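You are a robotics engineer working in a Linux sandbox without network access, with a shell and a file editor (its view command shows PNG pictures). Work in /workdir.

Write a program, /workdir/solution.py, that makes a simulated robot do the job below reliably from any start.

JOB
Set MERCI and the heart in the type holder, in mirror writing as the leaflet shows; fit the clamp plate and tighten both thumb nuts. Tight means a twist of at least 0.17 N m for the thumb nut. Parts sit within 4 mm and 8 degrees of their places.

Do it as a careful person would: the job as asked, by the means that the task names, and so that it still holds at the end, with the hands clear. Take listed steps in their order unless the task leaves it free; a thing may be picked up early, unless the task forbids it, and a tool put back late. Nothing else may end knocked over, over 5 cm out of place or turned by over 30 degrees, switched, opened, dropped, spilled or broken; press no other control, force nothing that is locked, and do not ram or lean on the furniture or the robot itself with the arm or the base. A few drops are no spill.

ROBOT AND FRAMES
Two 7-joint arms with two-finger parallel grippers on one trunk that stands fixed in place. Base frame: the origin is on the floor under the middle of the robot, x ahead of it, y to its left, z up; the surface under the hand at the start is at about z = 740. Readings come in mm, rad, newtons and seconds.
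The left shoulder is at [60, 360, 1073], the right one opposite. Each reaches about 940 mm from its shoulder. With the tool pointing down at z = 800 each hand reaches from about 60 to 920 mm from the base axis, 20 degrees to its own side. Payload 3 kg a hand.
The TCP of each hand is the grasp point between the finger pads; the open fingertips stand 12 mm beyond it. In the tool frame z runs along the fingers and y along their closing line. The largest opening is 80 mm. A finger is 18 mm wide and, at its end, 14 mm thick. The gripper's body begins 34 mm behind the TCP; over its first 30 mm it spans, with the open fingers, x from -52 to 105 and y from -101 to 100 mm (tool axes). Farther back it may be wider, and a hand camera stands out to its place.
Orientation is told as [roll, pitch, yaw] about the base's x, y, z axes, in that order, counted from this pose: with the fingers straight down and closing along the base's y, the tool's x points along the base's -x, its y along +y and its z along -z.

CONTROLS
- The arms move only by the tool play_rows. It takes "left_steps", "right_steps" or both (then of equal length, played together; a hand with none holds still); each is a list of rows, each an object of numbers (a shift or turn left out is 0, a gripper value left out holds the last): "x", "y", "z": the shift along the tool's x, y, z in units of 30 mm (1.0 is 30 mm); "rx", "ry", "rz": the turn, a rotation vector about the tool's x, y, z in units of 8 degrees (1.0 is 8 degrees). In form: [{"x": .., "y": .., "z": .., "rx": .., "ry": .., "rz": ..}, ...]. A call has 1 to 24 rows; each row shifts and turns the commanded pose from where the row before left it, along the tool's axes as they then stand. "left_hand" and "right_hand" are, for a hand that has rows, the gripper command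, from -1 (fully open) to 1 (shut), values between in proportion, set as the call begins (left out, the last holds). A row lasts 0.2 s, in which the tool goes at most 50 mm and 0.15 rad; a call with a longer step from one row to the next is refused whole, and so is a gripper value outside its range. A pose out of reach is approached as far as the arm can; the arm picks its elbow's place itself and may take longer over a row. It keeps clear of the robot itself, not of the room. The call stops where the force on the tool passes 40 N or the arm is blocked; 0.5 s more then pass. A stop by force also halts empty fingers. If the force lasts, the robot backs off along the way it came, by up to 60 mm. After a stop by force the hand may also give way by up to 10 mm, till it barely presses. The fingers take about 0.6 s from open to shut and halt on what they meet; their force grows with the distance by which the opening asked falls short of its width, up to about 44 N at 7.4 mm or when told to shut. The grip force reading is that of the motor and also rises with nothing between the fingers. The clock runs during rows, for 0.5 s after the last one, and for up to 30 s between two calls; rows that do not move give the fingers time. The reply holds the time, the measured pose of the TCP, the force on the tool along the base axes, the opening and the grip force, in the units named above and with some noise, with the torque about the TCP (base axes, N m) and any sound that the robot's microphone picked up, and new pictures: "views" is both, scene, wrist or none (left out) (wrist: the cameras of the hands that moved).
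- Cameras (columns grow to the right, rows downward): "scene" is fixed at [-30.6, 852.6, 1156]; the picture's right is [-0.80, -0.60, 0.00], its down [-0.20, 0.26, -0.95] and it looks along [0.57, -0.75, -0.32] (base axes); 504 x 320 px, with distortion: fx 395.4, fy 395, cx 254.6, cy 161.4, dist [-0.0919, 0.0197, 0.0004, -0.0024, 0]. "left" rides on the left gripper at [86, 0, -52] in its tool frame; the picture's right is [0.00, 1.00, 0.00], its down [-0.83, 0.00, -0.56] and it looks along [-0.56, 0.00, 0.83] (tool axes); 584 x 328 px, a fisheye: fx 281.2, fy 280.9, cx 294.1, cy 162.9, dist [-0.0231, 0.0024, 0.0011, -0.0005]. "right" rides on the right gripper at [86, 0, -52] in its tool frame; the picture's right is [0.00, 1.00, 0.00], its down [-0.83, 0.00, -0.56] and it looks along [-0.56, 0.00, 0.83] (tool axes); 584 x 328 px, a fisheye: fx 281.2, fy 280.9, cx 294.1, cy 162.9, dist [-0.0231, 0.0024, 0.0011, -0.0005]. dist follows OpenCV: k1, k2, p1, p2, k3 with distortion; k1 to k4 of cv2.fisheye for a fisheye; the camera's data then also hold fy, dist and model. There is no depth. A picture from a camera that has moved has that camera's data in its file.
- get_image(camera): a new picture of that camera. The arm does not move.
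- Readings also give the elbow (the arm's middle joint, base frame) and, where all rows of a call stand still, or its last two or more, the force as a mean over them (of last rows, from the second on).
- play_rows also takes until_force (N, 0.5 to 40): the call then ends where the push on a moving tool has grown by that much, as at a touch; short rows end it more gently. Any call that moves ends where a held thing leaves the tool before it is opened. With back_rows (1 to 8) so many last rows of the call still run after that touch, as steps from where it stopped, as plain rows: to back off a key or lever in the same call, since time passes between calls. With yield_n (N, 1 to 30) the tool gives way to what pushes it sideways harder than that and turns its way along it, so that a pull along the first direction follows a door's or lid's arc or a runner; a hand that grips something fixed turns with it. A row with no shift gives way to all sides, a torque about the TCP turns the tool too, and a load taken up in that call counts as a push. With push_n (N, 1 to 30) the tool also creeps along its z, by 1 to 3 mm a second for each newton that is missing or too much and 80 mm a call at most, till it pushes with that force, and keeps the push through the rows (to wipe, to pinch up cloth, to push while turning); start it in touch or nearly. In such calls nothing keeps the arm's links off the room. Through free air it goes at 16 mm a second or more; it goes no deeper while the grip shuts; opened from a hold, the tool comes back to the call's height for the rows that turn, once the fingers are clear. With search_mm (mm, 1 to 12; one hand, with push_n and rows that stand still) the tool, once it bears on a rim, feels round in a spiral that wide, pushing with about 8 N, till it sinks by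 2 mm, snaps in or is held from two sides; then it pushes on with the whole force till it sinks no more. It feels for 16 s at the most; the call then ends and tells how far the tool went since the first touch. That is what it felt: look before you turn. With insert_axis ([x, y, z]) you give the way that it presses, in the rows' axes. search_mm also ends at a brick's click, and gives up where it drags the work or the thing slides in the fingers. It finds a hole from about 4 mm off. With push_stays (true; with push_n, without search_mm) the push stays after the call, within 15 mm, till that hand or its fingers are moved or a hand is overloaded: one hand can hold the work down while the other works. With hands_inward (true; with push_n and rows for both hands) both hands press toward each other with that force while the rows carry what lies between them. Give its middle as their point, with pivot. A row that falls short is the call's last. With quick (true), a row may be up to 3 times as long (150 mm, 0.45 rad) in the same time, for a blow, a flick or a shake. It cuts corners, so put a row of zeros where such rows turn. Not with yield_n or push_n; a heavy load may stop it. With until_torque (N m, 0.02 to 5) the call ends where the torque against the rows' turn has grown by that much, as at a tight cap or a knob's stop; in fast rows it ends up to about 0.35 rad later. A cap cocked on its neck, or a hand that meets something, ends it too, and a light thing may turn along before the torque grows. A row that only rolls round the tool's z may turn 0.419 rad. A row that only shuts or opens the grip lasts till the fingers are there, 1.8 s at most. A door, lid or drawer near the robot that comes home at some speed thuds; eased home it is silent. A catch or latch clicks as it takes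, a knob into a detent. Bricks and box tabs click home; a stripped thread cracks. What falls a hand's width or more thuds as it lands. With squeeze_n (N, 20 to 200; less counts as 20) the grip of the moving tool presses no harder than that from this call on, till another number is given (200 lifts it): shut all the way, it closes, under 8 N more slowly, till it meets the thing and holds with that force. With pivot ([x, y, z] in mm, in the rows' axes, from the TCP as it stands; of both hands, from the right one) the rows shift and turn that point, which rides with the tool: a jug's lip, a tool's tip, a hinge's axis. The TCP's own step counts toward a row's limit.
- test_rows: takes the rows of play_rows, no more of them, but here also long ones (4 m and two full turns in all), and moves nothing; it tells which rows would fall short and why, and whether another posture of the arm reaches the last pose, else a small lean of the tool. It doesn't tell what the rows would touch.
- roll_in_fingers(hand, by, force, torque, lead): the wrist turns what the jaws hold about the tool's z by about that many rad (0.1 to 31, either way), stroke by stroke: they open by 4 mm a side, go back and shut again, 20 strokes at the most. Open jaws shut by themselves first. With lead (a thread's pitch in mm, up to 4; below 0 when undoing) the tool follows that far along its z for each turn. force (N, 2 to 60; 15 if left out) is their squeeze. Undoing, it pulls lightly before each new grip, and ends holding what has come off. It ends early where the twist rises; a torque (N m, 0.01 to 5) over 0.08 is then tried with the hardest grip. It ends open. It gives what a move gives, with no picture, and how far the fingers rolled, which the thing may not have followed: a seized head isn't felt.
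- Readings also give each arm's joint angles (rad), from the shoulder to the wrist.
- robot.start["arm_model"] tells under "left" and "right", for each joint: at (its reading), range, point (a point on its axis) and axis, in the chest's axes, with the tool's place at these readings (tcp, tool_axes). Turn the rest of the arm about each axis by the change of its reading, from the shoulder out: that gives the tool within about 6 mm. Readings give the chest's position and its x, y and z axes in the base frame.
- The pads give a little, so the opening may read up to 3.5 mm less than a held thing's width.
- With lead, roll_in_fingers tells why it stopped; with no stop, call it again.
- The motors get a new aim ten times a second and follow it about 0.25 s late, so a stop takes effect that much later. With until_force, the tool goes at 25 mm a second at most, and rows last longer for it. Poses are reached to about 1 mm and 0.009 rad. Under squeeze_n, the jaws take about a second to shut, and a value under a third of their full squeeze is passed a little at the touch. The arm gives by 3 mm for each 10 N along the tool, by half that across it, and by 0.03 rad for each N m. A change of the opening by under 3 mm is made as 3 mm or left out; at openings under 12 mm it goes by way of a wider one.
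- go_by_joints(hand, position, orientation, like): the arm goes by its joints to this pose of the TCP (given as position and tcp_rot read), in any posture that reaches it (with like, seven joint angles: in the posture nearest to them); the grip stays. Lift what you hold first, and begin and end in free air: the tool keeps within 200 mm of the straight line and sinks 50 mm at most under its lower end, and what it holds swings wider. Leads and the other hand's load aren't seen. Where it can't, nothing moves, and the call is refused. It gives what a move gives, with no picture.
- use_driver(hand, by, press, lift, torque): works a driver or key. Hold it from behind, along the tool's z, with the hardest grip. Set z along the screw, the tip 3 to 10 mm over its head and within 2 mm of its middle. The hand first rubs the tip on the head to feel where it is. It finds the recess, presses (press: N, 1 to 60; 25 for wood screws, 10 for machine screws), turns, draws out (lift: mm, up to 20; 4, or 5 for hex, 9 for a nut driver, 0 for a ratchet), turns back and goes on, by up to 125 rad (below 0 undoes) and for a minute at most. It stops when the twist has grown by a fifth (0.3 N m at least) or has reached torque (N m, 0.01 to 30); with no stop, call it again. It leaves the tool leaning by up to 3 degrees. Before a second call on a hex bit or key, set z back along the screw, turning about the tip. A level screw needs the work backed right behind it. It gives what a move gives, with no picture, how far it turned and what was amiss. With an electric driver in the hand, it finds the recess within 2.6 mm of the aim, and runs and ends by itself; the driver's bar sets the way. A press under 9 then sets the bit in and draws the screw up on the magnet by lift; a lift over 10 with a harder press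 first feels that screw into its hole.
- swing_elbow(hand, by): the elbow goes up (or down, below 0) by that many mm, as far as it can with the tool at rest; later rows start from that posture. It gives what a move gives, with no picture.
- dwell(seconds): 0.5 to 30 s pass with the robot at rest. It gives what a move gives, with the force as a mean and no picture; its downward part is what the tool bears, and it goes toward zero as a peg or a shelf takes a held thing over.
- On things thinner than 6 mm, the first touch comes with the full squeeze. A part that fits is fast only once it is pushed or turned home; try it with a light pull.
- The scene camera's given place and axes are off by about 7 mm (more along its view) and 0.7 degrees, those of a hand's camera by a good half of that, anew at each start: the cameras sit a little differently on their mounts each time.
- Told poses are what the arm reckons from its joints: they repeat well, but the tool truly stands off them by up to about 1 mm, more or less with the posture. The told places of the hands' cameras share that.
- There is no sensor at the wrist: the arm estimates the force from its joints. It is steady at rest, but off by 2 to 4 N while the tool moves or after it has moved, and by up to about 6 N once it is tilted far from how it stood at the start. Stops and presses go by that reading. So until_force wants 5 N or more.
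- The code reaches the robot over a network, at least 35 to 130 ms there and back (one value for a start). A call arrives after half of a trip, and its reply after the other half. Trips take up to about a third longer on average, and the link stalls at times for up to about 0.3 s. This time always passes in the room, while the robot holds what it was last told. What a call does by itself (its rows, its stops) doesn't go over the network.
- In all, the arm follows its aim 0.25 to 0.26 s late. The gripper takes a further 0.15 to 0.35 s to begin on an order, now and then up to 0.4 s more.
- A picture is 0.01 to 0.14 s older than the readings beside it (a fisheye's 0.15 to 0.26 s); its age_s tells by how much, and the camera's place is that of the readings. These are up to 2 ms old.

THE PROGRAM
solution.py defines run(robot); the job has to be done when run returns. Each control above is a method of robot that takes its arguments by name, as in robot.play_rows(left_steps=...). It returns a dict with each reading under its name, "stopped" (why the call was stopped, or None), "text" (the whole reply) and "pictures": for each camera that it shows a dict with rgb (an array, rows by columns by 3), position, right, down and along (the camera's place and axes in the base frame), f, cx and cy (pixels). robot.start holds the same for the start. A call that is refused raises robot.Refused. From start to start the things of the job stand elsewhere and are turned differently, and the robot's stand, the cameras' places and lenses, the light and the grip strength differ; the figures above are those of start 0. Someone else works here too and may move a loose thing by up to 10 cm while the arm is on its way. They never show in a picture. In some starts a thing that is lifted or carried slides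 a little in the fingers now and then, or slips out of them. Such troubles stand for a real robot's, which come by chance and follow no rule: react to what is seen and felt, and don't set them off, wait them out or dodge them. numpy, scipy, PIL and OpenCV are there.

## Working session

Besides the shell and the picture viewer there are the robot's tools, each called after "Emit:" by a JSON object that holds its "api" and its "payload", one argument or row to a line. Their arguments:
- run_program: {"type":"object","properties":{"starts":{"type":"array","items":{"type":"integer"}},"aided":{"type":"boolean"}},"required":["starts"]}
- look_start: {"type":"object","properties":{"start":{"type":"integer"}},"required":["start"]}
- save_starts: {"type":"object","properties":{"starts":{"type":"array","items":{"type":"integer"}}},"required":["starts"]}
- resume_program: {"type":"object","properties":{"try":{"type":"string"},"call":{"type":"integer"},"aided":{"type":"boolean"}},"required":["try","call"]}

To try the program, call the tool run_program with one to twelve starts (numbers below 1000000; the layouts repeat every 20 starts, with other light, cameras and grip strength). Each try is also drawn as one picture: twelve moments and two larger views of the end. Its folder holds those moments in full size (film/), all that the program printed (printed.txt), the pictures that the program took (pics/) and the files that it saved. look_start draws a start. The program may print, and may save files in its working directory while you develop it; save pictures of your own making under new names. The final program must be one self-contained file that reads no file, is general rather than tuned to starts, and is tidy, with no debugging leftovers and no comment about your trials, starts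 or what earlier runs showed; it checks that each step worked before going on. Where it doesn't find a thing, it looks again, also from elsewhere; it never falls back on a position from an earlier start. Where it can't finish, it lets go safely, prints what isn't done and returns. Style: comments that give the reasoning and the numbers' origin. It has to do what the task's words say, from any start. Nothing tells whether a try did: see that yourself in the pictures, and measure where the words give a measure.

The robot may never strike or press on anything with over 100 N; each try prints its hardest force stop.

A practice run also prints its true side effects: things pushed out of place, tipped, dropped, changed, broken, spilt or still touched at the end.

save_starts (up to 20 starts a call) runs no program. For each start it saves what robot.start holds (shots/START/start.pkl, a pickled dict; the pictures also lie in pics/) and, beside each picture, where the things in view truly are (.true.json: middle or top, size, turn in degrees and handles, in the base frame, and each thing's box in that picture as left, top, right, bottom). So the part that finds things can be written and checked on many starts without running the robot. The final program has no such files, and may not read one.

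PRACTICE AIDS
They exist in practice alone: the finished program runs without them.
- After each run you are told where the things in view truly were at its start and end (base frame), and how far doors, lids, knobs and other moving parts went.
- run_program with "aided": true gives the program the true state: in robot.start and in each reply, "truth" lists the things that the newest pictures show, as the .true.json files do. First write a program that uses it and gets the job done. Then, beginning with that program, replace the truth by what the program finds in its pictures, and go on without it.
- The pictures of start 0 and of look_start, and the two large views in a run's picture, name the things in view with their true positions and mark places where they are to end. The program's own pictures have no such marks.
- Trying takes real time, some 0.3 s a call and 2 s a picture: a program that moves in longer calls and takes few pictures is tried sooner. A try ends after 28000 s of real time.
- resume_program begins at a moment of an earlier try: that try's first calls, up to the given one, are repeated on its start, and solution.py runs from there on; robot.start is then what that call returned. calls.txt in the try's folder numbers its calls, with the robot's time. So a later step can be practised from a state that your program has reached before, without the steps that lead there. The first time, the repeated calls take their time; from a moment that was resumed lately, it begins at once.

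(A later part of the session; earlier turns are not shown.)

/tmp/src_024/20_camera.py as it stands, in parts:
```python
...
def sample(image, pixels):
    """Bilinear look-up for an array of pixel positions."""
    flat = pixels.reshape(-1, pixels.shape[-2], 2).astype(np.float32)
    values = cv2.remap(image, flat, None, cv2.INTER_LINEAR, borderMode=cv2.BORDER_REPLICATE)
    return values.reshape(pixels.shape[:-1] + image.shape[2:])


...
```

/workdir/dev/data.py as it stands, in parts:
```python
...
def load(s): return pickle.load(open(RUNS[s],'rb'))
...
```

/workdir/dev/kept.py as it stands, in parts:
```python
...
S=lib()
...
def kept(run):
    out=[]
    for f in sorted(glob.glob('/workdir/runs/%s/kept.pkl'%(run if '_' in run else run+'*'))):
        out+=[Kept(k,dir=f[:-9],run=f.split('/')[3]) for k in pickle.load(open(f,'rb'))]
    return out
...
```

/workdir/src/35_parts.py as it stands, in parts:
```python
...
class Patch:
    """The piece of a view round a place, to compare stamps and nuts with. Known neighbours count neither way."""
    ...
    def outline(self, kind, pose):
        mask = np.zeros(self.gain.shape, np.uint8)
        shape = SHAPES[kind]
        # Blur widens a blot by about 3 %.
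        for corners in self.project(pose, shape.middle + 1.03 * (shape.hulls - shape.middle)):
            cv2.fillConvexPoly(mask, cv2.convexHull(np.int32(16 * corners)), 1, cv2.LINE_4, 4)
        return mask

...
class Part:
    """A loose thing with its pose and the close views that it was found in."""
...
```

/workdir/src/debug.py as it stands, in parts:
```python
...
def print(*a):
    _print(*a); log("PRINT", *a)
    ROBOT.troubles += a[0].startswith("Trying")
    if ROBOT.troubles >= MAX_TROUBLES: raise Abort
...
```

```bash
cd /workdir && cat src/70_job.py
```

```text
# ----------------------------------------------------------------------------- the job

# Waypoints and openings of the left hand, above and in front of the leaflets; the right one mirrors them.
SURVEY = (((410, 400, 1060, 0, 22, 0), 80), ((490, 400, 1070, 0, 0, 0), 20),
          ((490, 130, 1070, 0, 0, 0), 50), ((410, 130, 1060, 0, 22, 0), 30))
SURVEY_SHIFTS = ((0, 0), (-40, 60), (20, -60))
# The stamps stop the open fingers at 42 degrees either way from square to the row.
SWING = 31.0
# Half as much again as is asked; the pads slip at 0.35 N m.
TIGHT = 0.26


class Job:
    def __init__(self, robot):
        self.arms = [Arm(robot, "left"), Arm(robot, "right")]
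        self.active = None          # the arm that is not parked
        self.bench = None
        self.surveys, self.misses, self.stale = 0, 0, True
        self.carrying = None        # the plan of the part in the hand
        self.failed = []            # the arms and waypoints of picks that went wrong
        self.efforts = {arm: partial(self.effort, arm) for arm in self.arms}
        self.tight = set()

    # -- getting about

    def obstacles(self):
        return self.bench.obstacles() if self.bench else []

    def engage(self, arm):
        """Let one arm work, or none; the other waits at the side."""
        if self.active not in (None, arm):
            self.active.park(self.obstacles())
        self.active = arm

    def effort(self, arm, way):
        """What speaks against an arm's going to a waypoint; a failure there counts against all like it, too."""
        failures = [np.abs(way - failed) for other, failed in self.failed if other is arm]
        repeats = sum(int(off[:3].max() < 60) + int(off.max() < 20) for off in failures)
        return 2 * arm.strain(way) + 0.4 * (arm is not self.active) + abs(way[3] - arm.aim[3]) / 500 + 0.7 * repeats

    def look_at(self, target, distance, earlier=(), toward=None):
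        """A picture of a place: from a given side, else 40 degrees off the earlier ones, else from above."""
        def unfit(side):
            if toward is None and earlier:
                return 15 * sum(max(0, side @ unit(view.origin - target) - 0.77) for view in earlier)
            return 8 * (1 - side @ (UP if toward is None else toward))

        options = []
        for arm, yaw, pitch, farther in itertools.product(self.arms, range(-180, 180, 30), (30, 15, 0, -15), (0, 40, 90)):
            pose = arm.viewpoint(target, distance + farther, yaw, pitch)
            options += [(unfit(-(pose @ arm.eye.mount)[:3, 2]) + farther / 60 + self.effort(arm, way), arm, way)
                        for way in arm.ways_for(pose)]
        obstacles, refusals = self.obstacles(), 0
        for _, arm, way in sorted(options, key=lambda option: option[0]):
            points = arm.points
            if lifted(way, points)[2] == way[2] and arm.clearance([way], obstacles, points) > 0:
                self.engage(arm)
                path = arm.path_to(way, obstacles)
                if path:
                    return arm.follow(path, look=True)
                refusals += 1
                if refusals == 12:
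                    break
        raise Trouble("no hand can get a close look at a thing")

    # -- finding things

    def survey(self):
        """Eight pictures from high up, from other places each time. The first ones also calibrate the cameras."""
        shift = np.r_[SURVEY_SHIFTS[self.surveys % len(SURVEY_SHIFTS)], 0, 0, 0, 0]
        self.surveys += 1
        self.engage(None)
        views = []
        for arm in self.arms:
            self.engage(arm)
            for way, opening in SURVEY:
                arm.spread(opening)
                views.append(arm.go(arm.mirrored(way + shift), self.obstacles(), look=True))
            arm.calibrated = arm.calibrated or calibrate(arm.eye, views[-len(SURVEY):]) > 0.85
            if not arm.calibrated:
                raise Trouble(f"the {arm.side} camera does not show the finger pads clearly")
        return views

    def take_stock(self):
        views = self.survey()
        self.bench = self.bench or Bench(views)
        self.bench.views = views
        keep("survey", None, views, None)
        self.find_holder()
        self.bench.find_spots()
        if not self.having("plate"):
            self.find_plate()
        self.examine_spots()
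        self.stale = False

    def having(self, kind):
        return [part for part in self.bench.known if part.kind == kind and part.named]

    def locate_holder(self, views, hidden=()):
        """Correct the holder's pose, which a push of 4 N shifts."""
        bench = self.bench
        pose, share = bench.fit_holder(views, "plate" in bench.fitted, hidden)
        log("holder", share, step_between(bench.holder, pose) * K)
        keep("holder", None, views, pose)
        if share < 0.4:
            raise Trouble("the holder is not where it was")
        bench.move_holder(pose)

    def find_holder(self):
        """Find the holder, and see how far the work in it has come."""
        bench = self.bench
        for pose in bench.holder_places():
            bench.move_holder(pose)
            middle = apply(pose, (0, 0, RIM))
            views = [self.look_at(middle, 180)]
            views.append(self.look_at(middle, 180, views))
            # Whatever is in it, the outer edges are there. Only the short ones show a shift along the slot.
            fits = [bench.fit_holder(views, plated, [ROW.at(pose)], shift) for plated in (False, True) for shift in (0, -8, 8)]
            pose, share = max(fits, key=lambda fit: fit[1])
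            log("find holder", share, pose[:3, 3], yaw_of(pose))
            keep("holder", None, views, pose)
            if share > 0.5:
                bench.move_holder(pose)
                bench.fitted = {}
                for name in SEATS:
                    if not self.in_place(name, views) and "plate" not in bench.fitted:
                        break
                return
        raise Trouble("the holder was not found")

    def find_plate(self):
        bench = self.bench
        for pose in bench.plate_places():
            plate = Part("plate", pose)
            plate.views.append(self.look_at(plate.centre, 200))
            plate.views.append(self.look_at(plate.centre, 180, plate.views))
            neighbours = bench.neighbours(plate.centre)
            plate.refit(plate.views, neighbours)
            plate.refit(plate.views, neighbours, ALL)
            flat = Part("plate", rested("plate", plate.pose), plate.views)
            flat.settle((TABLE, BOARD, TABLE + RIB_TOP), neighbours)
            log("plate", plate.likeness, flat.likeness, plate.pose[:3, 3], flat.pose[:3, 3], tilt_of(plate.pose))
            # It is taken to lean on something only where that fits clearly better.
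            plate = plate if plate.likeness > flat.likeness + 0.2 else flat
            keep("plate", plate, plate.views, pose, neighbours)
            if plate.likeness > 0.6:
                if plate is flat and abs(plate.bottom - TABLE - RIB_TOP) < 1:
                    bench.ribs = bench.ribs or [RIBS.at(plate.pose)]
                bench.loose.append(plate)
                return
        raise Trouble("the clamp plate was not found")

    def examine_spots(self):
        """Look at the spots, nearest to the holder first, till all parts and whatever stands by them are known."""
        bench = self.bench
        while True:
            unnamed = sum(part.hidden for part in bench.loose)
            complete = sum(not self.having(kind) for kind in WORD) <= unnamed and len(self.having("nut")) >= 2
            # The job's things begin within 480 mm of the holder; what lies farther off is searched after a miss.
            wanted = [spot for spot in bench.spots if distance_from(bench.parts(), spot) < 60
                      or not complete and (self.misses or np.linalg.norm(spot - bench.holder[:3, 3]) < 480)]
            if not wanted:
                return complete or self.miss("not all stamps and nuts were found")
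            self.examine(wanted[0])

    def miss(self, what):
        """A thing may have been moved, or taken for another: so every second time all are looked at anew."""
        self.misses += 1
        if self.misses % 2 == 0:
            self.bench.loose = []
        raise Trouble(what)

    def examine(self, spot):
        bench = self.bench
        neighbours = bench.neighbours(spot)
        views = [self.look_at(spot, 150)]
        views.append(self.look_at(spot, 135, views))
        part = recognise(views, spot, neighbours)
        found = part.settle(bench.levels(part.centre), neighbours)
        # A thing that lies or leans, or fits badly, gets two more looks, one of them at its face.
        if part.likeness > 0.5 and part.centre[2] > TABLE and not (found and part.named and tilt_of(part.pose) < 1):
            views.append(self.look_at(part.centre, 135, toward=part.pose[:3, 2]))
            views.append(self.look_at(part.centre, 135, views))
            part = recognise(views, part.centre, neighbours)
            found = part.settle(bench.levels(part.centre), neighbours)
        log("examine", spot, part.kind, found, part.likeness, part.marked, part.centre, yaw_of(part.pose), tilt_of(part.pose))
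        keep("examine", part, views, frame(spot), neighbours)
        bench.spots = [other for other in bench.spots if other is not spot]
        # Among the things nearby is a brass bead with a hole, 18 mm across, that fills 0.6 of a nut's outline.
        if found and (part.kind != "nut" or part.likeness > 0.75):
            bench.loose.append(part)
            bench.spots = [other for other in bench.spots if distance_from(part.boxes(), other) > 6]
        elif part.likeness > 0.3:
            bench.clutter.append(spot)

    def in_place(self, name, views):
        """Whether the views show a part at its seat in the holder. If so, it counts as fitted from now on."""
        bench = self.bench
        bench.fitted.pop(name, None)
        seat = bench.holder @ SEATS[name]
        part = Part(name.split()[0], seat)
        if name in WORD:
            # In the row only the faces show clearly.
            patches = [Patch(view, part.centre, ()) for view in views]
            fits = [climb(partial(marking_match, enough=0.2), name, seat @ frame((x, 0, 0)), patches, (0.8, 0.4, 0.2), SLIDING)
                    for x in (0, -2)]
            part.marked, _, part.pose = best_of(fits, 1)[0]
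            # Right beside the bright steel a letter matches less well, down to 0.6; in a single view it is known.
            clear = part.named or len(views) == 1 and part.marked > 0.45
        else:
            heights = (0,) if name == "plate" else np.arange(0, NUT_STARTED - NUT_HOME + 1, 2)
            leeway = ON_LEVEL if name == "plate" else np.array([0.3, 0.3, 2, 1e-3, 1e-3, 1e-3])
            part.pose, share = max((align([part.shape], seat @ frame((0, 0, z)), views, leeway, (3, 2), bench.parts())
                                    for z in heights), key=lambda fit: fit[1])
            part.likeness = share
            top = apply(part.pose, circle(7.5, NUT_HEIGHT))
            clear = share > 0.6 if name == "plate" else share > 0.4 and chart(views, top[None], "yellow").mean() > 0.4
        off = step_between(seat, part.pose)
        log("in place", name, part.likeness, part.marked, off * K)
        keep("place", part, views, seat)
        if clear and np.hypot(*off[:2]) < 3.5 and abs(off[5]) < 0.1:
            bench.fitted[name] = part
        return name in bench.fitted

    # -- moving things

    def plan(self, part, goals, **manner):
        """A plan that the robot agrees to, with the arm brought over the part, and the view from there."""
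        for _ in range(8):
            plan = best_plan(self.bench, part, goals, self.efforts, **manner)
            if plan is None:
                break
            arm, points = plan.arm, hand_points(plan.opening)
            log("plan", part.kind, manner, arm.side, plan.pick, plan.place, plan.grip[:3, 3])
            self.engage(arm)
            arm.spread(plan.opening)
            start, end = approach(plan.pick, points), approach(plan.place, points)
            across = next(arm.route(start, end, self.obstacles(), points), None)
            path = across and arm.path_to(start, self.obstacles(), [plan.pick, start] + across + [plan.place])
            if path:
                return plan, arm.follow(path, look=True)
            self.failed += 2 * [(arm, plan.pick)]
        return None, None

    def pick_up(self, plan, view):
        """Take a part after a last look at it, since it may have been moved meanwhile."""
        arm, part, bench = plan.arm, plan.part, self.bench
        bench.loose.remove(part)
        part.pose = plan.pose
        # A flat view tells distance badly, so then the earlier ones help.
        views = [view] + (part.views if plan.pick[4] < -10 else [])
        free = (1, 1, 0, 0, 0, 0) if part.kind == "nut" else SLIDING
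        found = part.refit(views, bench.neighbours(part.centre), free)
        log("last look", part.kind, found, part.likeness, part.marked, step_between(plan.pose, part.pose) * K)
        keep("last", part, views, plan.pose)
        if not found or apart(part.pose, plan.pose) > 4:
            raise Trouble(f"the {part.kind} is not where it was")
        self.failed.append((arm, plan.pick))
        plan.pick = waypoint(part.pose @ plan.grip, plan.pick[3])
        arm.move([approach(plan.pick, arm.points)])
        if arm.press(plan.pick, 3.0, 8.0) > 2.5:
            raise Trouble(f"the fingers met something on their way to the {part.kind}")
        arm.spread(0, squeeze_n=200)
        log("grip", arm.gap, plan.width, arm.where - plan.pick)
        if abs(arm.gap - plan.width) > 2.5:
            arm.spread(plan.opening)
            raise Trouble(f"the fingers did not get the {part.kind}")
        # The pads centre and square the part; along them it stays where it was.
        off = (inverse(plan.grip) @ inverse(part.pose) @ arm.pose)[:3, 3]
        plan.grip = plan.grip @ frame(off * (1, 0, 1))
        arm.load = part.shape.at(inverse(plan.grip))
        self.carrying = plan
        arm.move([approach(plan.pick, arm.points)], 15.0)
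        self.check_hold(arm.rise(2, look=True))

    def check_hold(self, view):
        """Measure how the part sits in the fingers."""
        plan = self.carrying
        arm, part = plan.arm, plan.part
        # Brass mirrors what is near, so edges tell more than colours.
        shape = part.shape.moved(inverse(plan.grip))
        if part.kind == "plate":
            # It is long enough to show its depth and tilt in one view.
            leeways = [np.array([1.5, 0.3, 1.5, 1e-3, 0.05, 0.02])] * 3
        else:
            # A small part is a little off along the pads, or has slid down them: one view can't tell both at once.
            leeways = [np.array([x, 0.3, z, 1e-3, 1e-3, 1e-3]) for x, z in ((1.5, 0.1), (0.2, 1.5), (0.2, 1.5))]
        fits = [align([shape], arm.pose @ frame((0, 0, z)), [view], leeway) for z, leeway in zip((0, 2, 4), leeways)]
        pose, share = max(fits, key=lambda fit: fit[1] + 0.15 * (fit is fits[0]))
        part.pose = pose @ inverse(plan.grip)
        log("hold", part.kind, share, step_between(arm.pose, pose) * K, arm.gap)
        keep("hold", part, [view], arm.pose @ inverse(plan.grip))
        if share < 0.4 or abs(arm.gap - plan.width) > 2.5 or np.linalg.norm(step_between(arm.pose, pose)[:3]) > 4.5:
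            raise Trouble(f"the {part.kind} has slid in the fingers")
        plan.grip = inverse(part.pose) @ arm.pose
        arm.load = part.shape.at(inverse(plan.grip))

    def release(self):
        plan, self.carrying = self.carrying, None
        plan.arm.load = []
        plan.arm.spread(plan.opening)

    def stagings(self, part, cramped):
        """Lists of poses on the free table for a part: upright, else lying where it can be stood up next."""
        bench, kind = self.bench, part.kind
        places = bench.free_places(part)

        def poses(turn):
            return [frame(place, yaw) @ resting(kind, turn) for place in places for yaw in range(0, 360, 30)]

        # Let go at a slant, a thing rocks upright; the narrowest stamp would fall over at 20 degrees, a nut at 65.
        slant = 35 if kind == "nut" else 10
        slants = [frame(**{axis: angle}) for angle in (slant, -slant) for axis in ("pitch", "roll") if kind != "plate"]
        upright = [poses(turn) for turn in [frame()] + slants]
        yield from upright
        for spin in range(0, 360, 90) if kind in WIDTHS else ():
            lying = poses(frame(pitch=90) @ frame(yaw=spin))
            if best_plan(bench, part, lying, self.efforts, cramped=cramped):
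                # A stamp can't be stood up from behind: its face has to point roughly at the robot or sideways.
                yield [pose for pose in lying[:60] if pose[0, 2] < 0.6
                       and any(best_plan(bench, Part(kind, pose), goals, self.efforts) for goals in upright)]

    def stage(self, part):
        """Move a part that can't go straight into the holder to a free place."""
        for cramped, goals in ((cramped, goals) for cramped in (False, True) for goals in self.stagings(part, cramped)):
            plan, view = self.plan(part, goals, cramped=cramped)
            if plan:
                break
        else:
            self.miss(f"no hand can take the {part.kind}")
        self.pick_up(plan, view)
        arm = plan.arm
        self.check_hold(arm.go(lifted(plan.place, arm.points, 2), self.obstacles(), look=True))
        place = waypoint(plan.goal @ plan.grip, plan.place[3])
        arm.move([raised(place, 12)], 10.0)
        if arm.press(raised(place, -1.5)) > 5:
            raise Trouble(f"something is in the way where the {part.kind} was to go")
        self.release()
        arm.rise()
        self.failed.pop()
        if part.kind == "plate":
            raise Trouble("the plate had to be moved")
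        self.bench.spots.insert(0, Part(part.kind, plan.goal).centre)
        self.examine(self.bench.spots[0])

    def fetch(self, kind, seats):
        """Pick a part up in a grip that suits one of its seats in the holder, and tell which seat."""
        bench = self.bench
        for part in list(bench.loose):
            if part.kind != kind and HEAD.at(bench.holder).distance(part.centre) < 16 and part.bottom > BOARD + 3:
                self.stage(part)        # it has fallen into the holder or onto it
        for _ in range(5):
            parts = sorted((part for part in self.having(kind) if part in bench.loose), key=lambda part: -part.marked)
            for part in parts:
                plan, view = self.plan(part, [bench.holder @ seat for seat in seats], fine=True)
                if plan:
                    self.pick_up(plan, view)
                    return inverse(bench.holder) @ plan.goal
            if not parts and kind in WIDTHS:
                parts = sorted((part for part in bench.loose if part.hidden),
                               key=lambda part: abs(WIDTHS[part.kind] - WIDTHS[kind]))
            if not parts:
                self.miss(f"the {kind} was not found")
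            self.stage(parts[0])
        raise Trouble(f"the {kind} could not be brought into a good grip")

    def insert(self, seat, entries):
        """Bring the part in the hand down into a seat in the holder.

        Its way leads through narrow places; each is given by its height over the seat and by how far along
        the slot the part is best off the seat there. Where it sticks, the robot feels for the way in.
        """
        plan, bench = self.carrying, self.bench
        arm = plan.arm

        def way(height, along=0.0):
            return waypoint(bench.holder @ frame((along, 0, height)) @ seat @ plan.grip, plan.place[3])

        # The plate or a nut would hide an end of the holder, so with them the camera looks from beside the row.
        above = lifted(way(0, entries[0][1]), arm.points, 8)
        asides = [np.r_[bench.holder[:3, 1] * by, 0, 0, 0] for by in {"plate": (-50, 50), "nut": (-30, 30)}.get(plan.part.kind, ())]
        path = next(filter(None, (arm.path_to(above + aside, self.obstacles(), [above]) for aside in asides + [0])), None)
        if path is None:
            raise Trouble(f"the {arm.side} arm has no free way")
        view = arm.follow(path, look=True)
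        self.check_hold(view)
        self.locate_holder([view], plan.part.boxes(1.0))
        over = way(entries[0][0] + 4, entries[0][1])
        arm.move([np.r_[over[:2], arm.aim[2], over[3:]], over], 10.0)
        for (height, along), (deeper, _) in zip(entries, entries[1:] + [(-3.5, 0)]):
            arm.move([np.r_[way(0, along)[:2], arm.aim[2], way(0)[3:]]])
            for searched in (False, True):
                arm.press(np.r_[arm.aim[:2], way(deeper + 2)[2], arm.aim[3:]], 1.5)
                short = arm.where[2] - way(max(0, deeper + 2))[2]
                log("press", plan.part.kind, height, short, (inverse(bench.holder @ seat) @ arm.pose @ inverse(plan.grip))[:3, 3], arm.reading("ft_force"))
                if short < 2:
                    break
                if searched:
                    raise Trouble(f"the {plan.part.kind} did not go in")
                arm.play([{}] * 3, push_n=9, search_mm=3)
                log("search", arm.reply["stopped"], arm.reply["text"].split("\n")[-3:])
                arm.aim = arm.where

    def leave(self, name):
        """Let go of the part in its seat, and see that it is there."""
        plan, bench = self.carrying, self.bench
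        arm, part = plan.arm, plan.part
        # Feeling its way in, the part may have dragged the holder along.
        dragged = np.r_[(arm.pose @ inverse(plan.grip) - bench.holder @ SEATS[name])[:2, 3], 0]
        self.release()
        view = arm.rise(25, look=True)
        bench.move_holder(frame(dragged) @ bench.holder)
        if name == "plate":
            bench.fitted[name] = part
        self.locate_holder([view], [] if name == "plate" else part.shape.at(bench.holder @ SEATS[name], 1.0))
        if not self.in_place(name, [view]):
            raise Trouble(f"the {part.kind} does not sit right")
        self.failed.pop()

    # -- the steps

    def set_stamp(self, name):
        """Each stamp goes in 6 mm off the one before and is slid up to it; the last one takes the gap that is left."""
        last = name == WORD[-1]
        entry = frame((0 if last else -6, 0, 0)) @ SEATS[name]
        self.fetch(name, [entry])
        self.insert(entry, [(LETTER_TOP, -2.5 * last), (RIM - SLOT_FLOOR, 0)])
        arm = self.carrying.arm
        if not last:
            reached = (inverse(self.bench.holder @ SEATS[name]) @ arm.pose @ inverse(self.carrying.grip))[0, 3]
            arm.move([raised(arm.where, 0.5)])
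            # A millimetre too far only shifts the holder, and makes sure that the row is closed.
            arm.press(arm.aim + np.r_[self.bench.holder[:3, 0] * (1.2 - reached), 0, 0, 0], 1.0)
        self.leave(name)

    def fit_plate(self, name):
        """The window passes over the letters, which are packed toward +x, before the holes meet the studs."""
        seat = self.fetch(name, [SEATS[name] @ frame(yaw=yaw) for yaw in (0, 180)])
        self.insert(seat, [(SLOT_FLOOR + LETTER_TOP - RIM, 0.7), (STUD_TIP - RIM, 0)])
        self.leave(name)

    def start_nut(self, name):
        seat = self.fetch("nut", [SEATS[name] @ frame((0, 0, NUT_STARTED - NUT_HOME), flip + yaw)
                                  for yaw in (0, 20, -20) for flip in (0, 180)])
        self.insert(seat, [(STUD_TIP - NUT_STARTED, 0)])
        self.leave(name)
        self.tight.discard(name)

    def straddle(self, name):
        """Bring open fingers down round a nut on its stud, square to the row. Returns the arm and that waypoint."""
        bench = self.bench
        points = hand_points(2 * NUT_RADIUS + PLAY)

        def pose(flip):
            return bench.holder @ SEATS[name] @ frame((0, 0, FINGERTIP + 2.5), flip) @ FINGERS_DOWN

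        options = [(sum(self.effort(arm, turned(way, by)) for by in (-SWING, SWING)), arm, flip, way)
                   for arm in self.arms for flip in (0, 180) for way in arm.ways_for(pose(flip))]
        for cost, arm, flip, way in sorted(options, key=lambda option: option[0]):
            sweep = [turned(way, by) for by in np.linspace(-SWING, SWING, 5)]
            if cost == np.inf or arm.clearance(sweep, bench.obstacles(bench.fitted[name], 0.0), points) < 0:
                continue
            self.engage(arm)
            arm.spread(2 * NUT_RADIUS + PLAY)
            path = arm.path_to(raised(way, 35), self.obstacles(), sweep)
            if path:
                self.nut_height(name, arm.follow(path, look=True))
                way = waypoint(pose(flip), way[3])
                arm.move([raised(way, 30)])
                if arm.press(way, 3.0, 8.0) > 2:
                    self.failed.append((arm, turned(way, SWING)))
                    raise Trouble("the fingers met something on their way to a nut")
                return arm, way
        raise Trouble("no hand can turn a nut there")

    def nut_height(self, name, view):
        """See that a nut is on its stud, and tell how far above the plate."""
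        self.locate_holder([view])
        if not self.in_place(name, [view]):
            raise Trouble("a nut is not on its stud")
        return self.bench.fitted[name].bottom - TABLE - NUT_HOME

    def tighten(self, name):
        """Turn a nut clockwise, stroke by stroke, till the torque is reached with the nut down on the plate."""
        for _ in range(6):
            arm, way = self.straddle(name)
            for _ in range(15):
                arm.move([turned(way, SWING)])
                stopped = arm.call("roll_in_fingers", hand=arm.side, by=np.radians(2 * SWING), force=30, torque=TIGHT, lead=PITCH)
                log("roll", stopped, arm.where - way, arm.gap, arm.reply["text"].split("\n")[-1:])
                arm.aim, arm.opening = arm.where, None
                arm.spread(2 * NUT_RADIUS + PLAY)
                if stopped:
                    break
            arm.move([way])
            height = self.nut_height(name, arm.move([raised(way, 35)], 15.0, look=True))
            if stopped and "torque asked for" in stopped and height < 2.5:
                self.tight.add(name)
                return
        raise Trouble("a nut did not become tight")

    # -- the whole

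    def let_go(self):
        """After trouble: put what the hand still holds back where it came from, and clear the table."""
        arm, plan = self.active, self.carrying
        if plan and arm.gap > 5:
            arm.rise(10)
            arm.go(lifted(plan.pick, arm.points, 10), self.obstacles())
            arm.press(raised(plan.pick, -1), 2.0)
        if plan:
            self.release()
        elif arm and arm.opening == 0:
            arm.spread(arm.gap + PLAY, squeeze_n=200)
        if arm:
            arm.rise(10)

    def remaining(self):
        """The steps that are still to do, in their order: (what, method, the part's name)."""
        fitted = self.bench.fitted if self.bench else {}
        steps = [(f"set the stamp {name}", self.set_stamp, name) for name in WORD]
        steps += [("fit the clamp plate", self.fit_plate, "plate")]
        steps += [(f"put thumb {name} on its stud", self.start_nut, name) for name in NUTS]
        return [step for step in steps if step[2] not in fitted] \
            + [(f"tighten thumb {name}", self.tighten, name) for name in NUTS if name not in self.tight or name not in fitted]

    def work(self):
        # The hands start somewhere over the table: first up, above the leaflets, then aside.
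        for arm in self.arms:
            arm.move([np.r_[arm.aim[:2], PARKED[2], arm.aim[3:]]])
            arm.park([])
        troubles = {}
        while self.remaining():
            what, step, name = self.remaining()[0]
            try:
                if self.stale:
                    self.let_go()
                    self.take_stock()
                else:
                    log("STEP", what)
                    step(name)
            except Trouble as trouble:
                print(f"Trying to {what}: {trouble}.")
                self.stale = True
                troubles[what] = troubles.get(what, 0) + 1
                if troubles[what] == 8:
                    return

    def finish(self):
        """Leave the hands empty and at the sides."""
        for _ in range(3):
            try:
                self.let_go()
                return self.engage(None)
            except Trouble as trouble:
                print(f"Clearing the hands: {trouble}.")


def run(robot):
    job = Job(robot)
    try:
        job.work()
    except Trouble as trouble:
        print(f"Giving up: {trouble}.")
    job.finish()
    left = [step[0] for step in job.remaining()]
    print("Not done: " + "; ".join(left) + "." if left else "Done: the type is set and clamped.")
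```

```bash
cd /workdir && cat src/debug.py build.sh; ls dev; cat dev/pick.py dev/kept.py dev/sub.py dev/mock.py
```

```text
import pickle, time
K = np.r_[1, 1, 1, 57.3, 57.3, 57.3]
KEPT = []
T0 = time.time()
MAX_TROUBLES = 16
MAX_REAL = 4500
DROP_RATE, MAX_DROPS, DROP_SEED = 0.5, 6, 2
STOP_AT = None
class Abort(Exception): pass
def fmt(a):
    if isinstance(a, (float, np.floating)): return "%.2f" % a
    if isinstance(a, np.ndarray): return "[" + " ".join("%.1f" % v for v in a.ravel()) + "]"
    return str(a)
def log(*a):
    with open("log.txt", "a") as f: f.write("%4d %5.0f " % (ROBOT.n, ROBOT.t) + " ".join(map(fmt, a)) + "\n")
    if a[0] == "STEP" and STOP_AT and a[1].startswith(STOP_AT): raise Abort
_view_init = View.__init__
def _init(self, eye, tool, gap, picture):
    _view_init(self, eye, tool, gap, picture)
    self.i, self.truth = ROBOT.pics - 1, ROBOT.last.get("truth")
    self.n, self.side = ROBOT.n, [k for k, p in ROBOT.last["pictures"].items() if p is picture][0]
View.__init__ = _init
def keep(tag, part, views, ref, boxes=()):
    KEPT.append(dict(tag=tag, n=ROBOT.n, kind=part and part.kind, pose=part and part.pose.copy(), ref=ref, boxes=[(b.low, b.high, b.pose) for b in boxes],
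                     views=[dict(i=v.i, truth=v.truth, n=v.n, side=v.side, tool=v.tool, gap=v.gap, eye=dict(v.eye.__dict__)) for v in views]))
class Spy:
    pics = 0
    def __init__(self, robot): self.r, self.n, self.t, self.troubles, self.spent = robot, 0, 0, 0, 0
    drops, plan, count = 0, None, 0
    def inject(self, f, name, k):
        """practice only: let go of a carried part at a random row"""
        plan = JOB.carrying
        if not DROP_RATE or plan is None or name != "play_rows" or JOB.stale: return f(**k)
        if plan is not self.plan:
            self.plan = plan
            self.count = int(self.rng.integers(1, 26)) if self.rng.random() < DROP_RATE and self.drops < MAX_DROPS else 10 ** 6
        side = plan.arm.side; rows = k[side + "_steps"]
        if "until_force" in k or "push_n" in k: self.count = 10 ** 6
        if self.count > len(rows):
            self.count -= len(rows); return f(**k)
        f(**{side + "_steps": rows[:self.count]}); self.count = 10 ** 6; self.drops += 1
        r = f(**{side + "_steps": [{}], side + "_hand": 1 - (plan.width + 5) / 40})
        log("INJECTED DROP", plan.part.kind, np.array(r[side + "_position"]), "holder frame", apply(inverse(JOB.bench.holder), r[side + "_position"]))
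        r = f(**{side + "_steps": [{}], side + "_hand": 1}); self.n += 2
        return dict(r, stopped="injected drop")
    def __getattr__(self, name):
        f = getattr(self.r, name)
        if name in ("start", "Refused"): return f
        def g(**k):
            self.n += 1
            if time.time() - T0 > MAX_REAL: raise Abort
            t0 = time.time(); r = self.inject(f, name, k); self.spent += time.time() - t0
            self.t = r.get("t", self.t) or self.t; self.last = r; self.pics += len(r.get('pictures') or ())
            if name == "test_rows" and "fall short" in r["text"]: log("   test:", list(k)[0][:5], r["text"][:300].replace("\n", " "))
            if r.get("stopped") and "until_force" not in k: log("   stopped:", name, r["stopped"])
            for l in r['text'].split('\n'):
                if 'sound' in l or 'heard' in l: log('   SOUND', l)
            return r
        return g
_job_init = Job.__init__
def _jinit(self, robot):
    global JOB
    JOB = self; _job_init(self, robot)
Job.__init__ = _jinit
_run, _print = run, print
def print(*a):
    _print(*a); log("PRINT", *a)
    ROBOT.troubles += a[0].startswith("Trying")
    if ROBOT.troubles >= MAX_TROUBLES: raise Abort
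def run(robot):
    global ROBOT
    ROBOT = Spy(robot)
    ROBOT.rng = np.random.default_rng([DROP_SEED, int(abs(robot.start["left_position"][0]) * 10), int(robot.start["pictures"]["left"]["f"] * 100)])
    try: _run(ROBOT)
    except Abort: _print("ABORTED")
    finally:
        import resource; log("real time", time.time() - T0, "in calls", ROBOT.spent, "MB", resource.getrusage(resource.RUSAGE_SELF).ru_maxrss // 1000)
        pickle.dump(KEPT, open("kept.pkl", "wb"))
#!/bin/bash
# build.sh [final]: concatenates the sources; the final build leaves the logging lines out
cd /workdir
if [ "$1" = final ]; then cat src/[0-9]*.py | grep -v -E '^\s*(log|keep)\(' > solution.py
else cat src/[0-9]*.py src/debug.py "$@" > solution.py; fi
python3 -m py_compile solution.py && wc -l solution.py
ba.py
ba2.py
base.py
cam.py
data.py
e1_left.npy
e1_right.npy
edit1.py
edit2.py
edit3.py
edit4.py
edit5.py
edit6.py
ex1.py
ex2.py
ex3.py
h1.py
kept.py
layouts.py
mock.py
mont.py
mounts.pkl
pick.py
pm.py
show.py
sub.py
t1.py
t10.py
t11.py
t12.py
t13.py
t14.py
t2.py
t20.py
t21.py
t22.py
t23.py
t24.py
t25.py
t26.py
t27.py
t28.py
t29.py
t3.py
t30.py
t31.py
t32.py
t33.py
t34.py
t35.py
t36.py
t37.py
t38.py
t39.py
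t4.py
t40.py
t41.py
t42.py
t43.py
t44.py
t45.py
t46.py
t5.py
t6.py
t7.py
t8.py
t9.py
# pick.py run:tag:n ...  -> montage
from kept import *
T=[]
for a in sys.argv[1:]:
    run,tag,n=a.split(':'); b,s=run.split('_')
    T+=[t for k in kept('%s_start%s'%(b,s)) if k['tag']==tag and k['n']==int(n) for t in tiles(k)]
sheet(T,min(len(T),1300//max(t.shape[1] for t in T)))
import sys; sys.path.insert(0,'/workdir/dev')
from data import *
S=lib()
import json,functools
@functools.cache
def index(dir):
    fs=sorted(glob.glob(dir+'/pics/*t.json'),key=lambda f:int(f.split('/')[-1].split('_')[0])); fs=[f for f in fs if '/000_' not in f]
    return fs,np.array([json.load(open(f))['position'] for f in fs])
def find(dir,d):
    fs,P=index(dir)
    if 'i' in d: return fs[d['i']][:-4]+'png'
    return fs[np.argmin(np.linalg.norm(P-(d['tool']@d['eye']['told'])[:3,3],axis=1)+0.004*np.abs(np.array([int(f.split('/')[-1].split('_')[0]) for f in fs])-d['n']*1.2))][:-4]+'png'
class Kept(dict):
    def __missing__(self,key):
        if key=='V':
            V=[]
            for d in self['views']:
                e=S.Eye.__new__(S.Eye); e.__dict__.update(d['eye'])
                if int(self['run'][:3])<=20: e.mount=S.frame((-0.2,0,1.5))@e.mount
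                rgb=cv2.imread(find(self['dir'],d))[:,:,::-1].copy()
                v=S.View(e,d['tool'],d['gap'],{'rgb':rgb}); v.n=d['n']; v.side=d['side']; v.truth=d.get('truth'); V.append(v)
            return V
        if key=='B': return [S.Box(*np.c_[l,h],p) for l,h,p in self['boxes']]
        raise KeyError(key)
def kept(run):
    out=[]
    for f in sorted(glob.glob('/workdir/runs/%s/kept.pkl'%(run if '_' in run else run+'*'))):
        out+=[Kept(k,dir=f[:-9],run=f.split('/')[3]) for k in pickle.load(open(f,'rb'))]
    return out
def tiles(k,zoom=2,half=64):
    T=[]
    for v in k['V']:
        if k['tag']=='survey': im=draw(S,v,[],1)
        elif k['tag']=='holder': im=draw(S,v,[(S.HOLDER,k['ref'])],1)
        elif k['kind']=='plate': im=draw(S,v,[(S.PLATE,k['ref'],(0,255,0)),(S.PLATE,k['pose'])],1)
        else:
            p=S.Part(k['kind'],k['pose']); c=k['ref'][:3,3] if k['tag']=='examine' else p.centre
            im=draw_part(S,v,[p],zoom,(c,half)); o=np.round(v.project(c))-half
            for h in p.shape.hulls if k['tag']!='examine' else []:
                q=(v.project(S.apply(k['ref'],h))-o+0.5)*zoom-0.5
                cv2.polylines(im,[cv2.convexHull(np.int32(q*16))],True,(0,255,0),1,cv2.LINE_AA,4)
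        T.append(label(im,'%s %d %s %s'%(k['run'].replace('start',''),v.n,k['tag'],k['kind'])))
    return T
if __name__=='__main__':
    K=kept(sys.argv[1]); tags=sys.argv[2].split(','); a,b=(int(x) for x in sys.argv[3:5]) if len(sys.argv)>3 else (0,9999)
    T=[t for k in K if (k['tag'] in tags or '%s:%s'%(k['tag'],k['kind']) in tags) and a<=k['n']<=b for t in tiles(k)][:25]
    sheet(T,min(len(T),1300//max(t.shape[1] for t in T)))
def sub(f,a,b,n=1):
    f='/workdir/src/'+f; s=open(f).read(); assert a in s,(f,a); open(f,'w').write(s.replace(a,b,n))
def between(f,a,b,new):
    """replace from the start of a up to the start of b"""
    f='/workdir/src/'+f; s=open(f).read(); i=s.index(a); j=s.index(b,i+1) if b else len(s); open(f,'w').write(s[:i]+new+s[j:])
from kept import *
import time
np.set_printoptions(suppress=True,precision=1,linewidth=200)
class FakeRobot:
    def __init__(s,n): s.start=pickle.load(open('/workdir/shots/%d/start.pkl'%n,'rb'))
def job_of(run,which=0):
    K=kept(run); J=S.Job(FakeRobot(int(run.split('start')[1])%20))
    V=[k for k in K if k['tag']=='survey'][which]['V']; J.bench=S.Bench(V); J.bench.holder=[k for k in K if k['tag']=='holder'][0]['ref']
    for a in J.arms: a.aim=a.mirrored(S.PARKED)
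    return J,K
def lying(kind,rest,place,yaw):
    pose=S.rested(kind,S.frame((0,0,750),yaw)@rest); p=S.Part(kind,pose); p.pose=S.frame((place[0]-p.centre[0],place[1]-p.centre[1],740-p.bottom))@pose; return p
def state(run,n):
    """Job and Bench as they were at call n (roughly)"""
    K=[k for k in kept(run) if k['n']<=n]; J=S.Job(FakeRobot(int(run.split('start')[1])%20))
    J.bench=B=S.Bench([k for k in K if k['tag']=='survey'][0]['V']); B.views=[k for k in K if k['tag']=='survey'][-1]['V']
    B.holder=[k for k in K if k['tag']=='holder'][-1]['ref']
    for a in J.arms: a.aim=a.mirrored(S.PARKED)
    return J,B,K
def part_of(k):
    p=S.Part(k['kind'],k['pose'],k['V']); p.marked=0.9; return p
```

```bash
cd /workdir && cat dev/data.py dev/t41.py dev/t42.py dev/t46.py dev/t40.py; ls runs | sed 's/_start.*//' | sort | uniq -c; nproc; free -g; df -h /workdir | tail -1
```

```text
import pickle,glob,sys,numpy as np,cv2
np.set_printoptions(suppress=True,linewidth=200,precision=2)
RUNS={int(f.split('start')[1].split('/')[0]):f for f in ['/workdir/runs/006_start0/data.pkl']+sorted(glob.glob('/workdir/runs/014_*/data.pkl'))}
def load(s): return pickle.load(open(RUNS[s],'rb'))
def sheet(T,cols,f='/workdir/pics/m1.png'):
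    h=max(i.shape[0] for i in T); w=max(i.shape[1] for i in T); rows=(len(T)+cols-1)//cols
    M=np.zeros((rows*h,cols*w,3),np.uint8)
    for k,i in enumerate(T): M[k//cols*h:k//cols*h+i.shape[0],k%cols*w:k%cols*w+i.shape[1]]=i if i.ndim==3 else i[...,None]
    cv2.imwrite(f,M)
def bgr(l): return np.ascontiguousarray(l['reply']['pictures'][l['side']]['rgb'][:,:,::-1])
def label(im,t): cv2.putText(im,t,(3,12),0,0.42,(0,0,255)); return im
def lib(files=('10_geometry','20_camera','25_fit','30_things','35_parts','40_arm','50_bench','60_grips','70_job')):
    import types,os
    m=types.ModuleType('sol')
    for f in files:
        p='/workdir/src/%s.py'%f
        if os.path.exists(p): exec(compile(open(p).read(),p,'exec'),m.__dict__)
    return m
def tool_of(S,r,side):
    roll,pitch,yaw=np.degrees(r[side+'_tcp_rot']); return S.tool_frame(np.r_[r[side+'_position'],yaw,pitch,roll])
def views_of(S,d):
    eyes={s:S.Eye(tool_of(S,d['start'],s),d['start']['pictures'][s]) for s in ('left','right')}
    V=[]
    for l in d['log']:
        s=l['side']; r=l['reply']
        v=S.View(eyes[s],tool_of(S,r,s),r[s+'_finger_gap'],r['pictures'][s]); v.name=l['name']; v.side=s; v.truth=r.get('truth',[]); V.append(v)
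    return eyes,V
def draw(S,v,items,k=2,crop=None,gamma=0.8):
    im=(255*(v.rgb[:,:,::-1]/255.)**gamma).astype(np.uint8); o=np.zeros(2)
    if crop is not None:
        c,h=crop; c=np.round(v.project(np.array(c,float))).astype(int); o=c-h
        im=cv2.copyMakeBorder(im,400,400,400,400,0)[max(0,400+o[1]):,max(0,400+o[0]):][:2*h,:2*h]
    im=cv2.resize(im,None,fx=k,fy=k,interpolation=cv2.INTER_CUBIC)
    for shape,pose,*col in items:
        P=S.apply(pose,shape.points)
        if shape.boxes: P=P[v.sees(P,shape.at(pose,-0.2))]
        for p in (v.project(P)-o+0.5)*k-0.5:
            if np.abs(p).max()<5000: cv2.circle(im,(int(p[0]*16),int(p[1]*16)),12,col[0] if col else (0,0,255),-1,cv2.LINE_AA,4)
    return im
def ready(S,s):
    d=load(s); eyes,V=views_of(S,d)
    for side,eye in eyes.items(): S.calibrate(eye,[v for v in V if v.side==side and v.name.startswith(('survey','start')) and v.gap>5])
    return d,V
def draw_part(S,v,parts,k=2,crop=None):
    im=draw(S,v,[],k,crop); o=np.zeros(2) if crop is None else np.round(v.project(np.array(crop[0],float)))-crop[1]
    for p in parts:
        for h in p.shape.hulls:
            q=(v.project(S.apply(p.pose,h))-o+0.5)*k-0.5
            cv2.polylines(im,[cv2.convexHull(np.int32(q*16))],True,(0,0,255),1,cv2.LINE_AA,4)
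        lines=[S.circle(3,11)] if p.kind=='nut' else [np.c_[l,np.full(len(l),28.4)] for l in S.STROKES.get(p.kind,[])]
        for l in lines: cv2.polylines(im,[np.int32(((v.project(S.apply(p.pose,l))-o+0.5)*k-0.5)*16)],False,(255,0,0),1,cv2.LINE_AA,4)
    return im
from mock import *
rows=[]
for run in ('024','025'):
  for k in kept(run):
    if k['tag']!='examine': continue
    V=k['V']; p=S.Part(k['kind'],k['pose'],V); P=[S.Patch(v,p.centre,k['B']) for v in V]
    lik=min(q.likeness(p.kind,p.pose) for q in P); mk=S.marking_match(p.kind,p.pose,P)
    st=[];sn=[]
    for q in P:
        o=q.outline(p.kind,p.pose); s=S.sample(np.maximum(S.ramp(q.view.blue,-0.4,-0.55),q.view.dark),q.pixels)
        st.append((s*o*q.seen).sum()/((o*q.seen).sum()+1)); sn.append((o*q.seen).sum()/(o.sum()+1))
    T=[t for v in V for t in (v.truth or [])]
    d=min([np.linalg.norm(np.array(t['centre'])-p.centre) for t in T if 'centre' in t and ('stamp' in t['name'] or 'nut' in t['name'])]+[99]) if T and 'name' in T[0] else None
    
    rows.append((k['run'],k['n'],p.kind,lik,mk,np.mean(st),np.mean(sn),d))
pickle.dump(rows,open('/tmp/ex.pkl','wb'))
true=[r for r in rows if r[7] is not None and r[7]<8]; false=[r for r in rows if r[7] is None or r[7]>=8]
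f=lambda r:'%s %d %s lik %.2f mk %.2f strong %.2f seen %.2f d %.1f'%r
print(len(true),len(false))
for r in sorted(true,key=lambda r:r[5])[:8]: print('T',f(r))
for r in sorted(true,key=lambda r:r[3]+0.3*max(0,r[4]))[:6]: print('t',f(r))
for r in sorted(false,key=lambda r:-r[3]-0.3*max(0,r[4]))[:14]: print('F',f(r))
from t40 import *
J,B,K=state('025_start4',590)
for n in list(S.WORD)+['plate','nut 1']: B.fitted[n]=S.Part(n.split()[0],B.holder@S.SEATS[n])
p=part_of([k for k in K if k['tag']=='examine' and k['n']==590][0]); B.loose=[p]
show(J,p)
for run,n,fit in (('025_start9',333,'M'),('025_start9',387,'M'),('025_start9',430,'M'),('025_start10',321,'MERC'),('025_start10',368,'MERC'),('024_start13',250,'MER')):
    J,B,K=state(run,n)
    for m in fit: B.fitted[m]=S.Part(m,B.holder@S.SEATS[m])
    k=[k for k in K if k['tag']=='examine'][-1]; spot=k['ref'][:3,3]; nb=B.neighbours(spot)
    p=S.recognise(k['V'],spot,nb); f=p.settle(B.levels(p.centre),nb)
    t=[t for v in k['V'] for t in v.truth if 'stamp' in t['name']]; t=min(t,key=lambda t:np.linalg.norm(t['centre']-p.centre))
    print(run,n,len(k['V']),p.kind,f,'%.2f %.2f'%(p.likeness,p.marked),p.centre,'tilt %.0f'%S.tilt_of(p.pose),t['name'],t['centre'],t['tilt'])
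from kept import *
def radius(pose,v):
    ang=np.linspace(0,2*np.pi,24,endpoint=False); rs=np.arange(1.0,6.01,0.1); d=np.c_[np.cos(ang),np.sin(ang),0*ang]
    c=np.array([0,0,11.]); 
    for it in range(3):
        t=S.sample(v.tones,v.project(S.apply(pose,c+d[:,None]*rs[:,None])))
        g=np.linalg.norm(t[:,6:]-t[:,:-6],axis=-1); r=rs[3:-3][np.argmax(g,1)]; w=np.minimum(g.max(1),0.15)
        A=np.c_[d[:,:2],np.ones(24)]; x=np.array([0,0,np.median(r)])
        for _ in range(5):
            W=w/(1+((r-A@x)/0.3)**2); x=np.linalg.solve((A.T*W)@A+1e-6*np.eye(3),(A.T*W)@r)
        c[:2]+=x[:2]
    return x[2],np.median(np.abs(r-A@x)),np.median(g.max(1))
rows=[]
for run in ('024','025','026'):
  for k in kept(run):
    if k['kind']!='nut' or k['tag'] not in ('examine','last','hold'): continue
    for v in k['V'][:1 if k['tag']=='last' else 9]:
        pose=k['pose']; c=S.Part('nut',pose).centre; f=S.unit(v.origin-c)@pose[:3,2]
        if f<0: pose=pose@S.frame((0,0,11),roll=180); f=-f
        if f<0.5 or S.Patch(v,c,k['B']).likeness('nut',pose)<0.7 and k['tag']!='hold': continue
        T=[t for t in v.truth if 'nut' in t['name'] and np.linalg.norm(t['centre']-c)<8]
        rows.append((k['run'],v.n,k['tag'],T[0]['tilt'] if T else -1,f,*radius(pose,v)))
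pickle.dump(rows,open('/tmp/hole.pkl','wb'))
for tag in ('examine','last','hold'):
  for lo,hi in ((0.5,0.7),(0.7,0.9),(0.9,1.1)):
    r=np.array([x[5] for x in rows if x[2]==tag and 0<=x[3]<45 and lo<x[4]<=hi])
    if len(r): print(tag,lo,len(r),'mean %.2f sd %.2f min %.2f max %.2f'%(r.mean(),r.std(),r.min(),r.max()))
for x in rows:
    if not 0<=x[3]<45 or x[5]>3.35: print('%s %d %s tilt %d facing %.2f r %.2f res %.2f g %.2f'%x)
from mock import *
from collections import Counter
J,B,K=state('025_start9',391)
for n in 'M': B.fitted[n]=S.Part(n,B.holder@S.SEATS[n])
p=part_of([k for k in K if k['tag']=='examine' and k['n']==387][0]); B.loose=[p]
print(S.inverse(B.holder)@p.pose*[10,10,10,1],p.bottom)
def show(J,p):
    for cramped in (False,True):
        t=time.time()
        for i,goals in enumerate(J.stagings(p,cramped)):
            pl=S.best_plan(J.bench,p,goals,J.efforts,cramped=cramped)
            if pl:
                pts=S.apply(S.tool_frame(pl.pick),S.hand_points(pl.opening))
                print(cramped,i,pl.arm.side,pl.pick,pl.place,pl.grip[:3,3],pl.width,'gap %.1f'%S.distance_from(J.bench.obstacles(p,0.0)[1:],pts).min(),'%.0fs'%(time.time()-t)); return
        print(cramped,'none %.0fs'%(time.time()-t))
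if __name__=='__main__':
  show(J,p)
  things=B.obstacles(p,0.0)[1:]
  for rest in [S.frame()]+[S.frame(pitch=90)@S.frame(yaw=s) for s in (0,90,180,270)]:
    G=list(S.grips(p,S.frame((0,0,740))@S.resting('E',rest),False,True)); print(len(G))
    R=[]
    for c,q,g,w in G:
        way=S.waypoint(q@g); pts=S.apply(q@g,S.hand_points(w+5)); d=[b.distance(pts).min() for b in things]
        R.append((round(min(d),1),int(np.argmin(d)),round(c,2),way,g[:3,3],w))
    for r in sorted(R,key=lambda r:-r[0])[:3]: print('  ',*r)
     10 024
      8 025
      8 026
2
               total        used        free      shared  buff/cache   available
Mem:               3           0           3           0           0           3
Swap:              0           0           0
/dev/vda        252G  2.7G   79G   4% /
```

```bash
cd /workdir && cat > dev/t47.py <<'E'
from mock import *
# colour statistics inside true parts and in a ring round them
IN=[];OUT=[]
for run in ('024','025','026'):
  for k in kept(run):
    if k['tag']!='examine': continue
    V=k['V']; p=S.Part(k['kind'],k['pose'],V)
    T=[t for v in V for t in (v.truth or []) if ('stamp' in t['name'] or 'nut' in t['name']) and np.linalg.norm(np.array(t['centre'])-p.centre)<3.5]
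    if not T: continue
    for v in V:
        q=S.Patch(v,p.centre,k['B']); o=q.outline(p.kind,p.pose)
        i=cv2.erode(o,np.ones((5,5)))>0; r=(cv2.dilate(o,np.ones((int(16*q.scale)|1,)*2))>0)&~(cv2.dilate(o,np.ones((9,9)))>0)
        F=np.dstack([S.sample(c,q.pixels) for c in (v.light,v.red,v.blue)])
        IN.append(F[i&q.seen][::3]); OUT.append(F[r&q.seen][::6])
IN=np.vstack(IN);OUT=np.vstack(OUT); pickle.dump((IN,OUT),open('/tmp/col.pkl','wb')); print(len(IN),len(OUT))
E
cd dev && time python3 t47.py && cat > t48.py <<'E'
import pickle,numpy as np,cv2
IN,OUT=pickle.load(open('/tmp/col.pkl','rb'))
ims=[]
for a,b,ra,rb in ((0,2,(-2,1.2),(-1.6,0.4)),(1,2,(-0.3,0.9),(-1.6,0.4))):
    H=[np.histogram2d(X[:,b],X[:,a],(200,200),(rb,ra))[0] for X in (IN,OUT)]
    im=np.dstack([np.zeros((200,200)),np.log1p(H[1]),np.log1p(H[0])]); im=np.uint8(255*np.clip(im/6,0,1)); im=cv2.resize(im,None,fx=3,fy=3,interpolation=cv2.INTER_NEAREST)
    for y in np.arange(-1.6,0.4,0.2): 
        r=int((y-rb[0])/(rb[1]-rb[0])*600); cv2.line(im,(0,r),(600,r),(120,60,60)); cv2.putText(im,'%.1f'%y,(0,r+10),0,0.4,(255,255,255))
    for x in np.arange(ra[0],ra[1],0.4 if a==0 else 0.1): 
        r=int((x-ra[0])/(ra[1]-ra[0])*600); cv2.line(im,(r,0),(r,600),(120,60,60)); cv2.putText(im,'%.1f'%x,(r,595),0,0.4,(255,255,255))
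    ims.append(im)
cv2.imwrite('/workdir/pics/m1.png',np.hstack(ims))
E
python3 t48.py
```

```text
594756 536751
real	0m45.525s
user	0m43.321s
sys	0m0.537s
```

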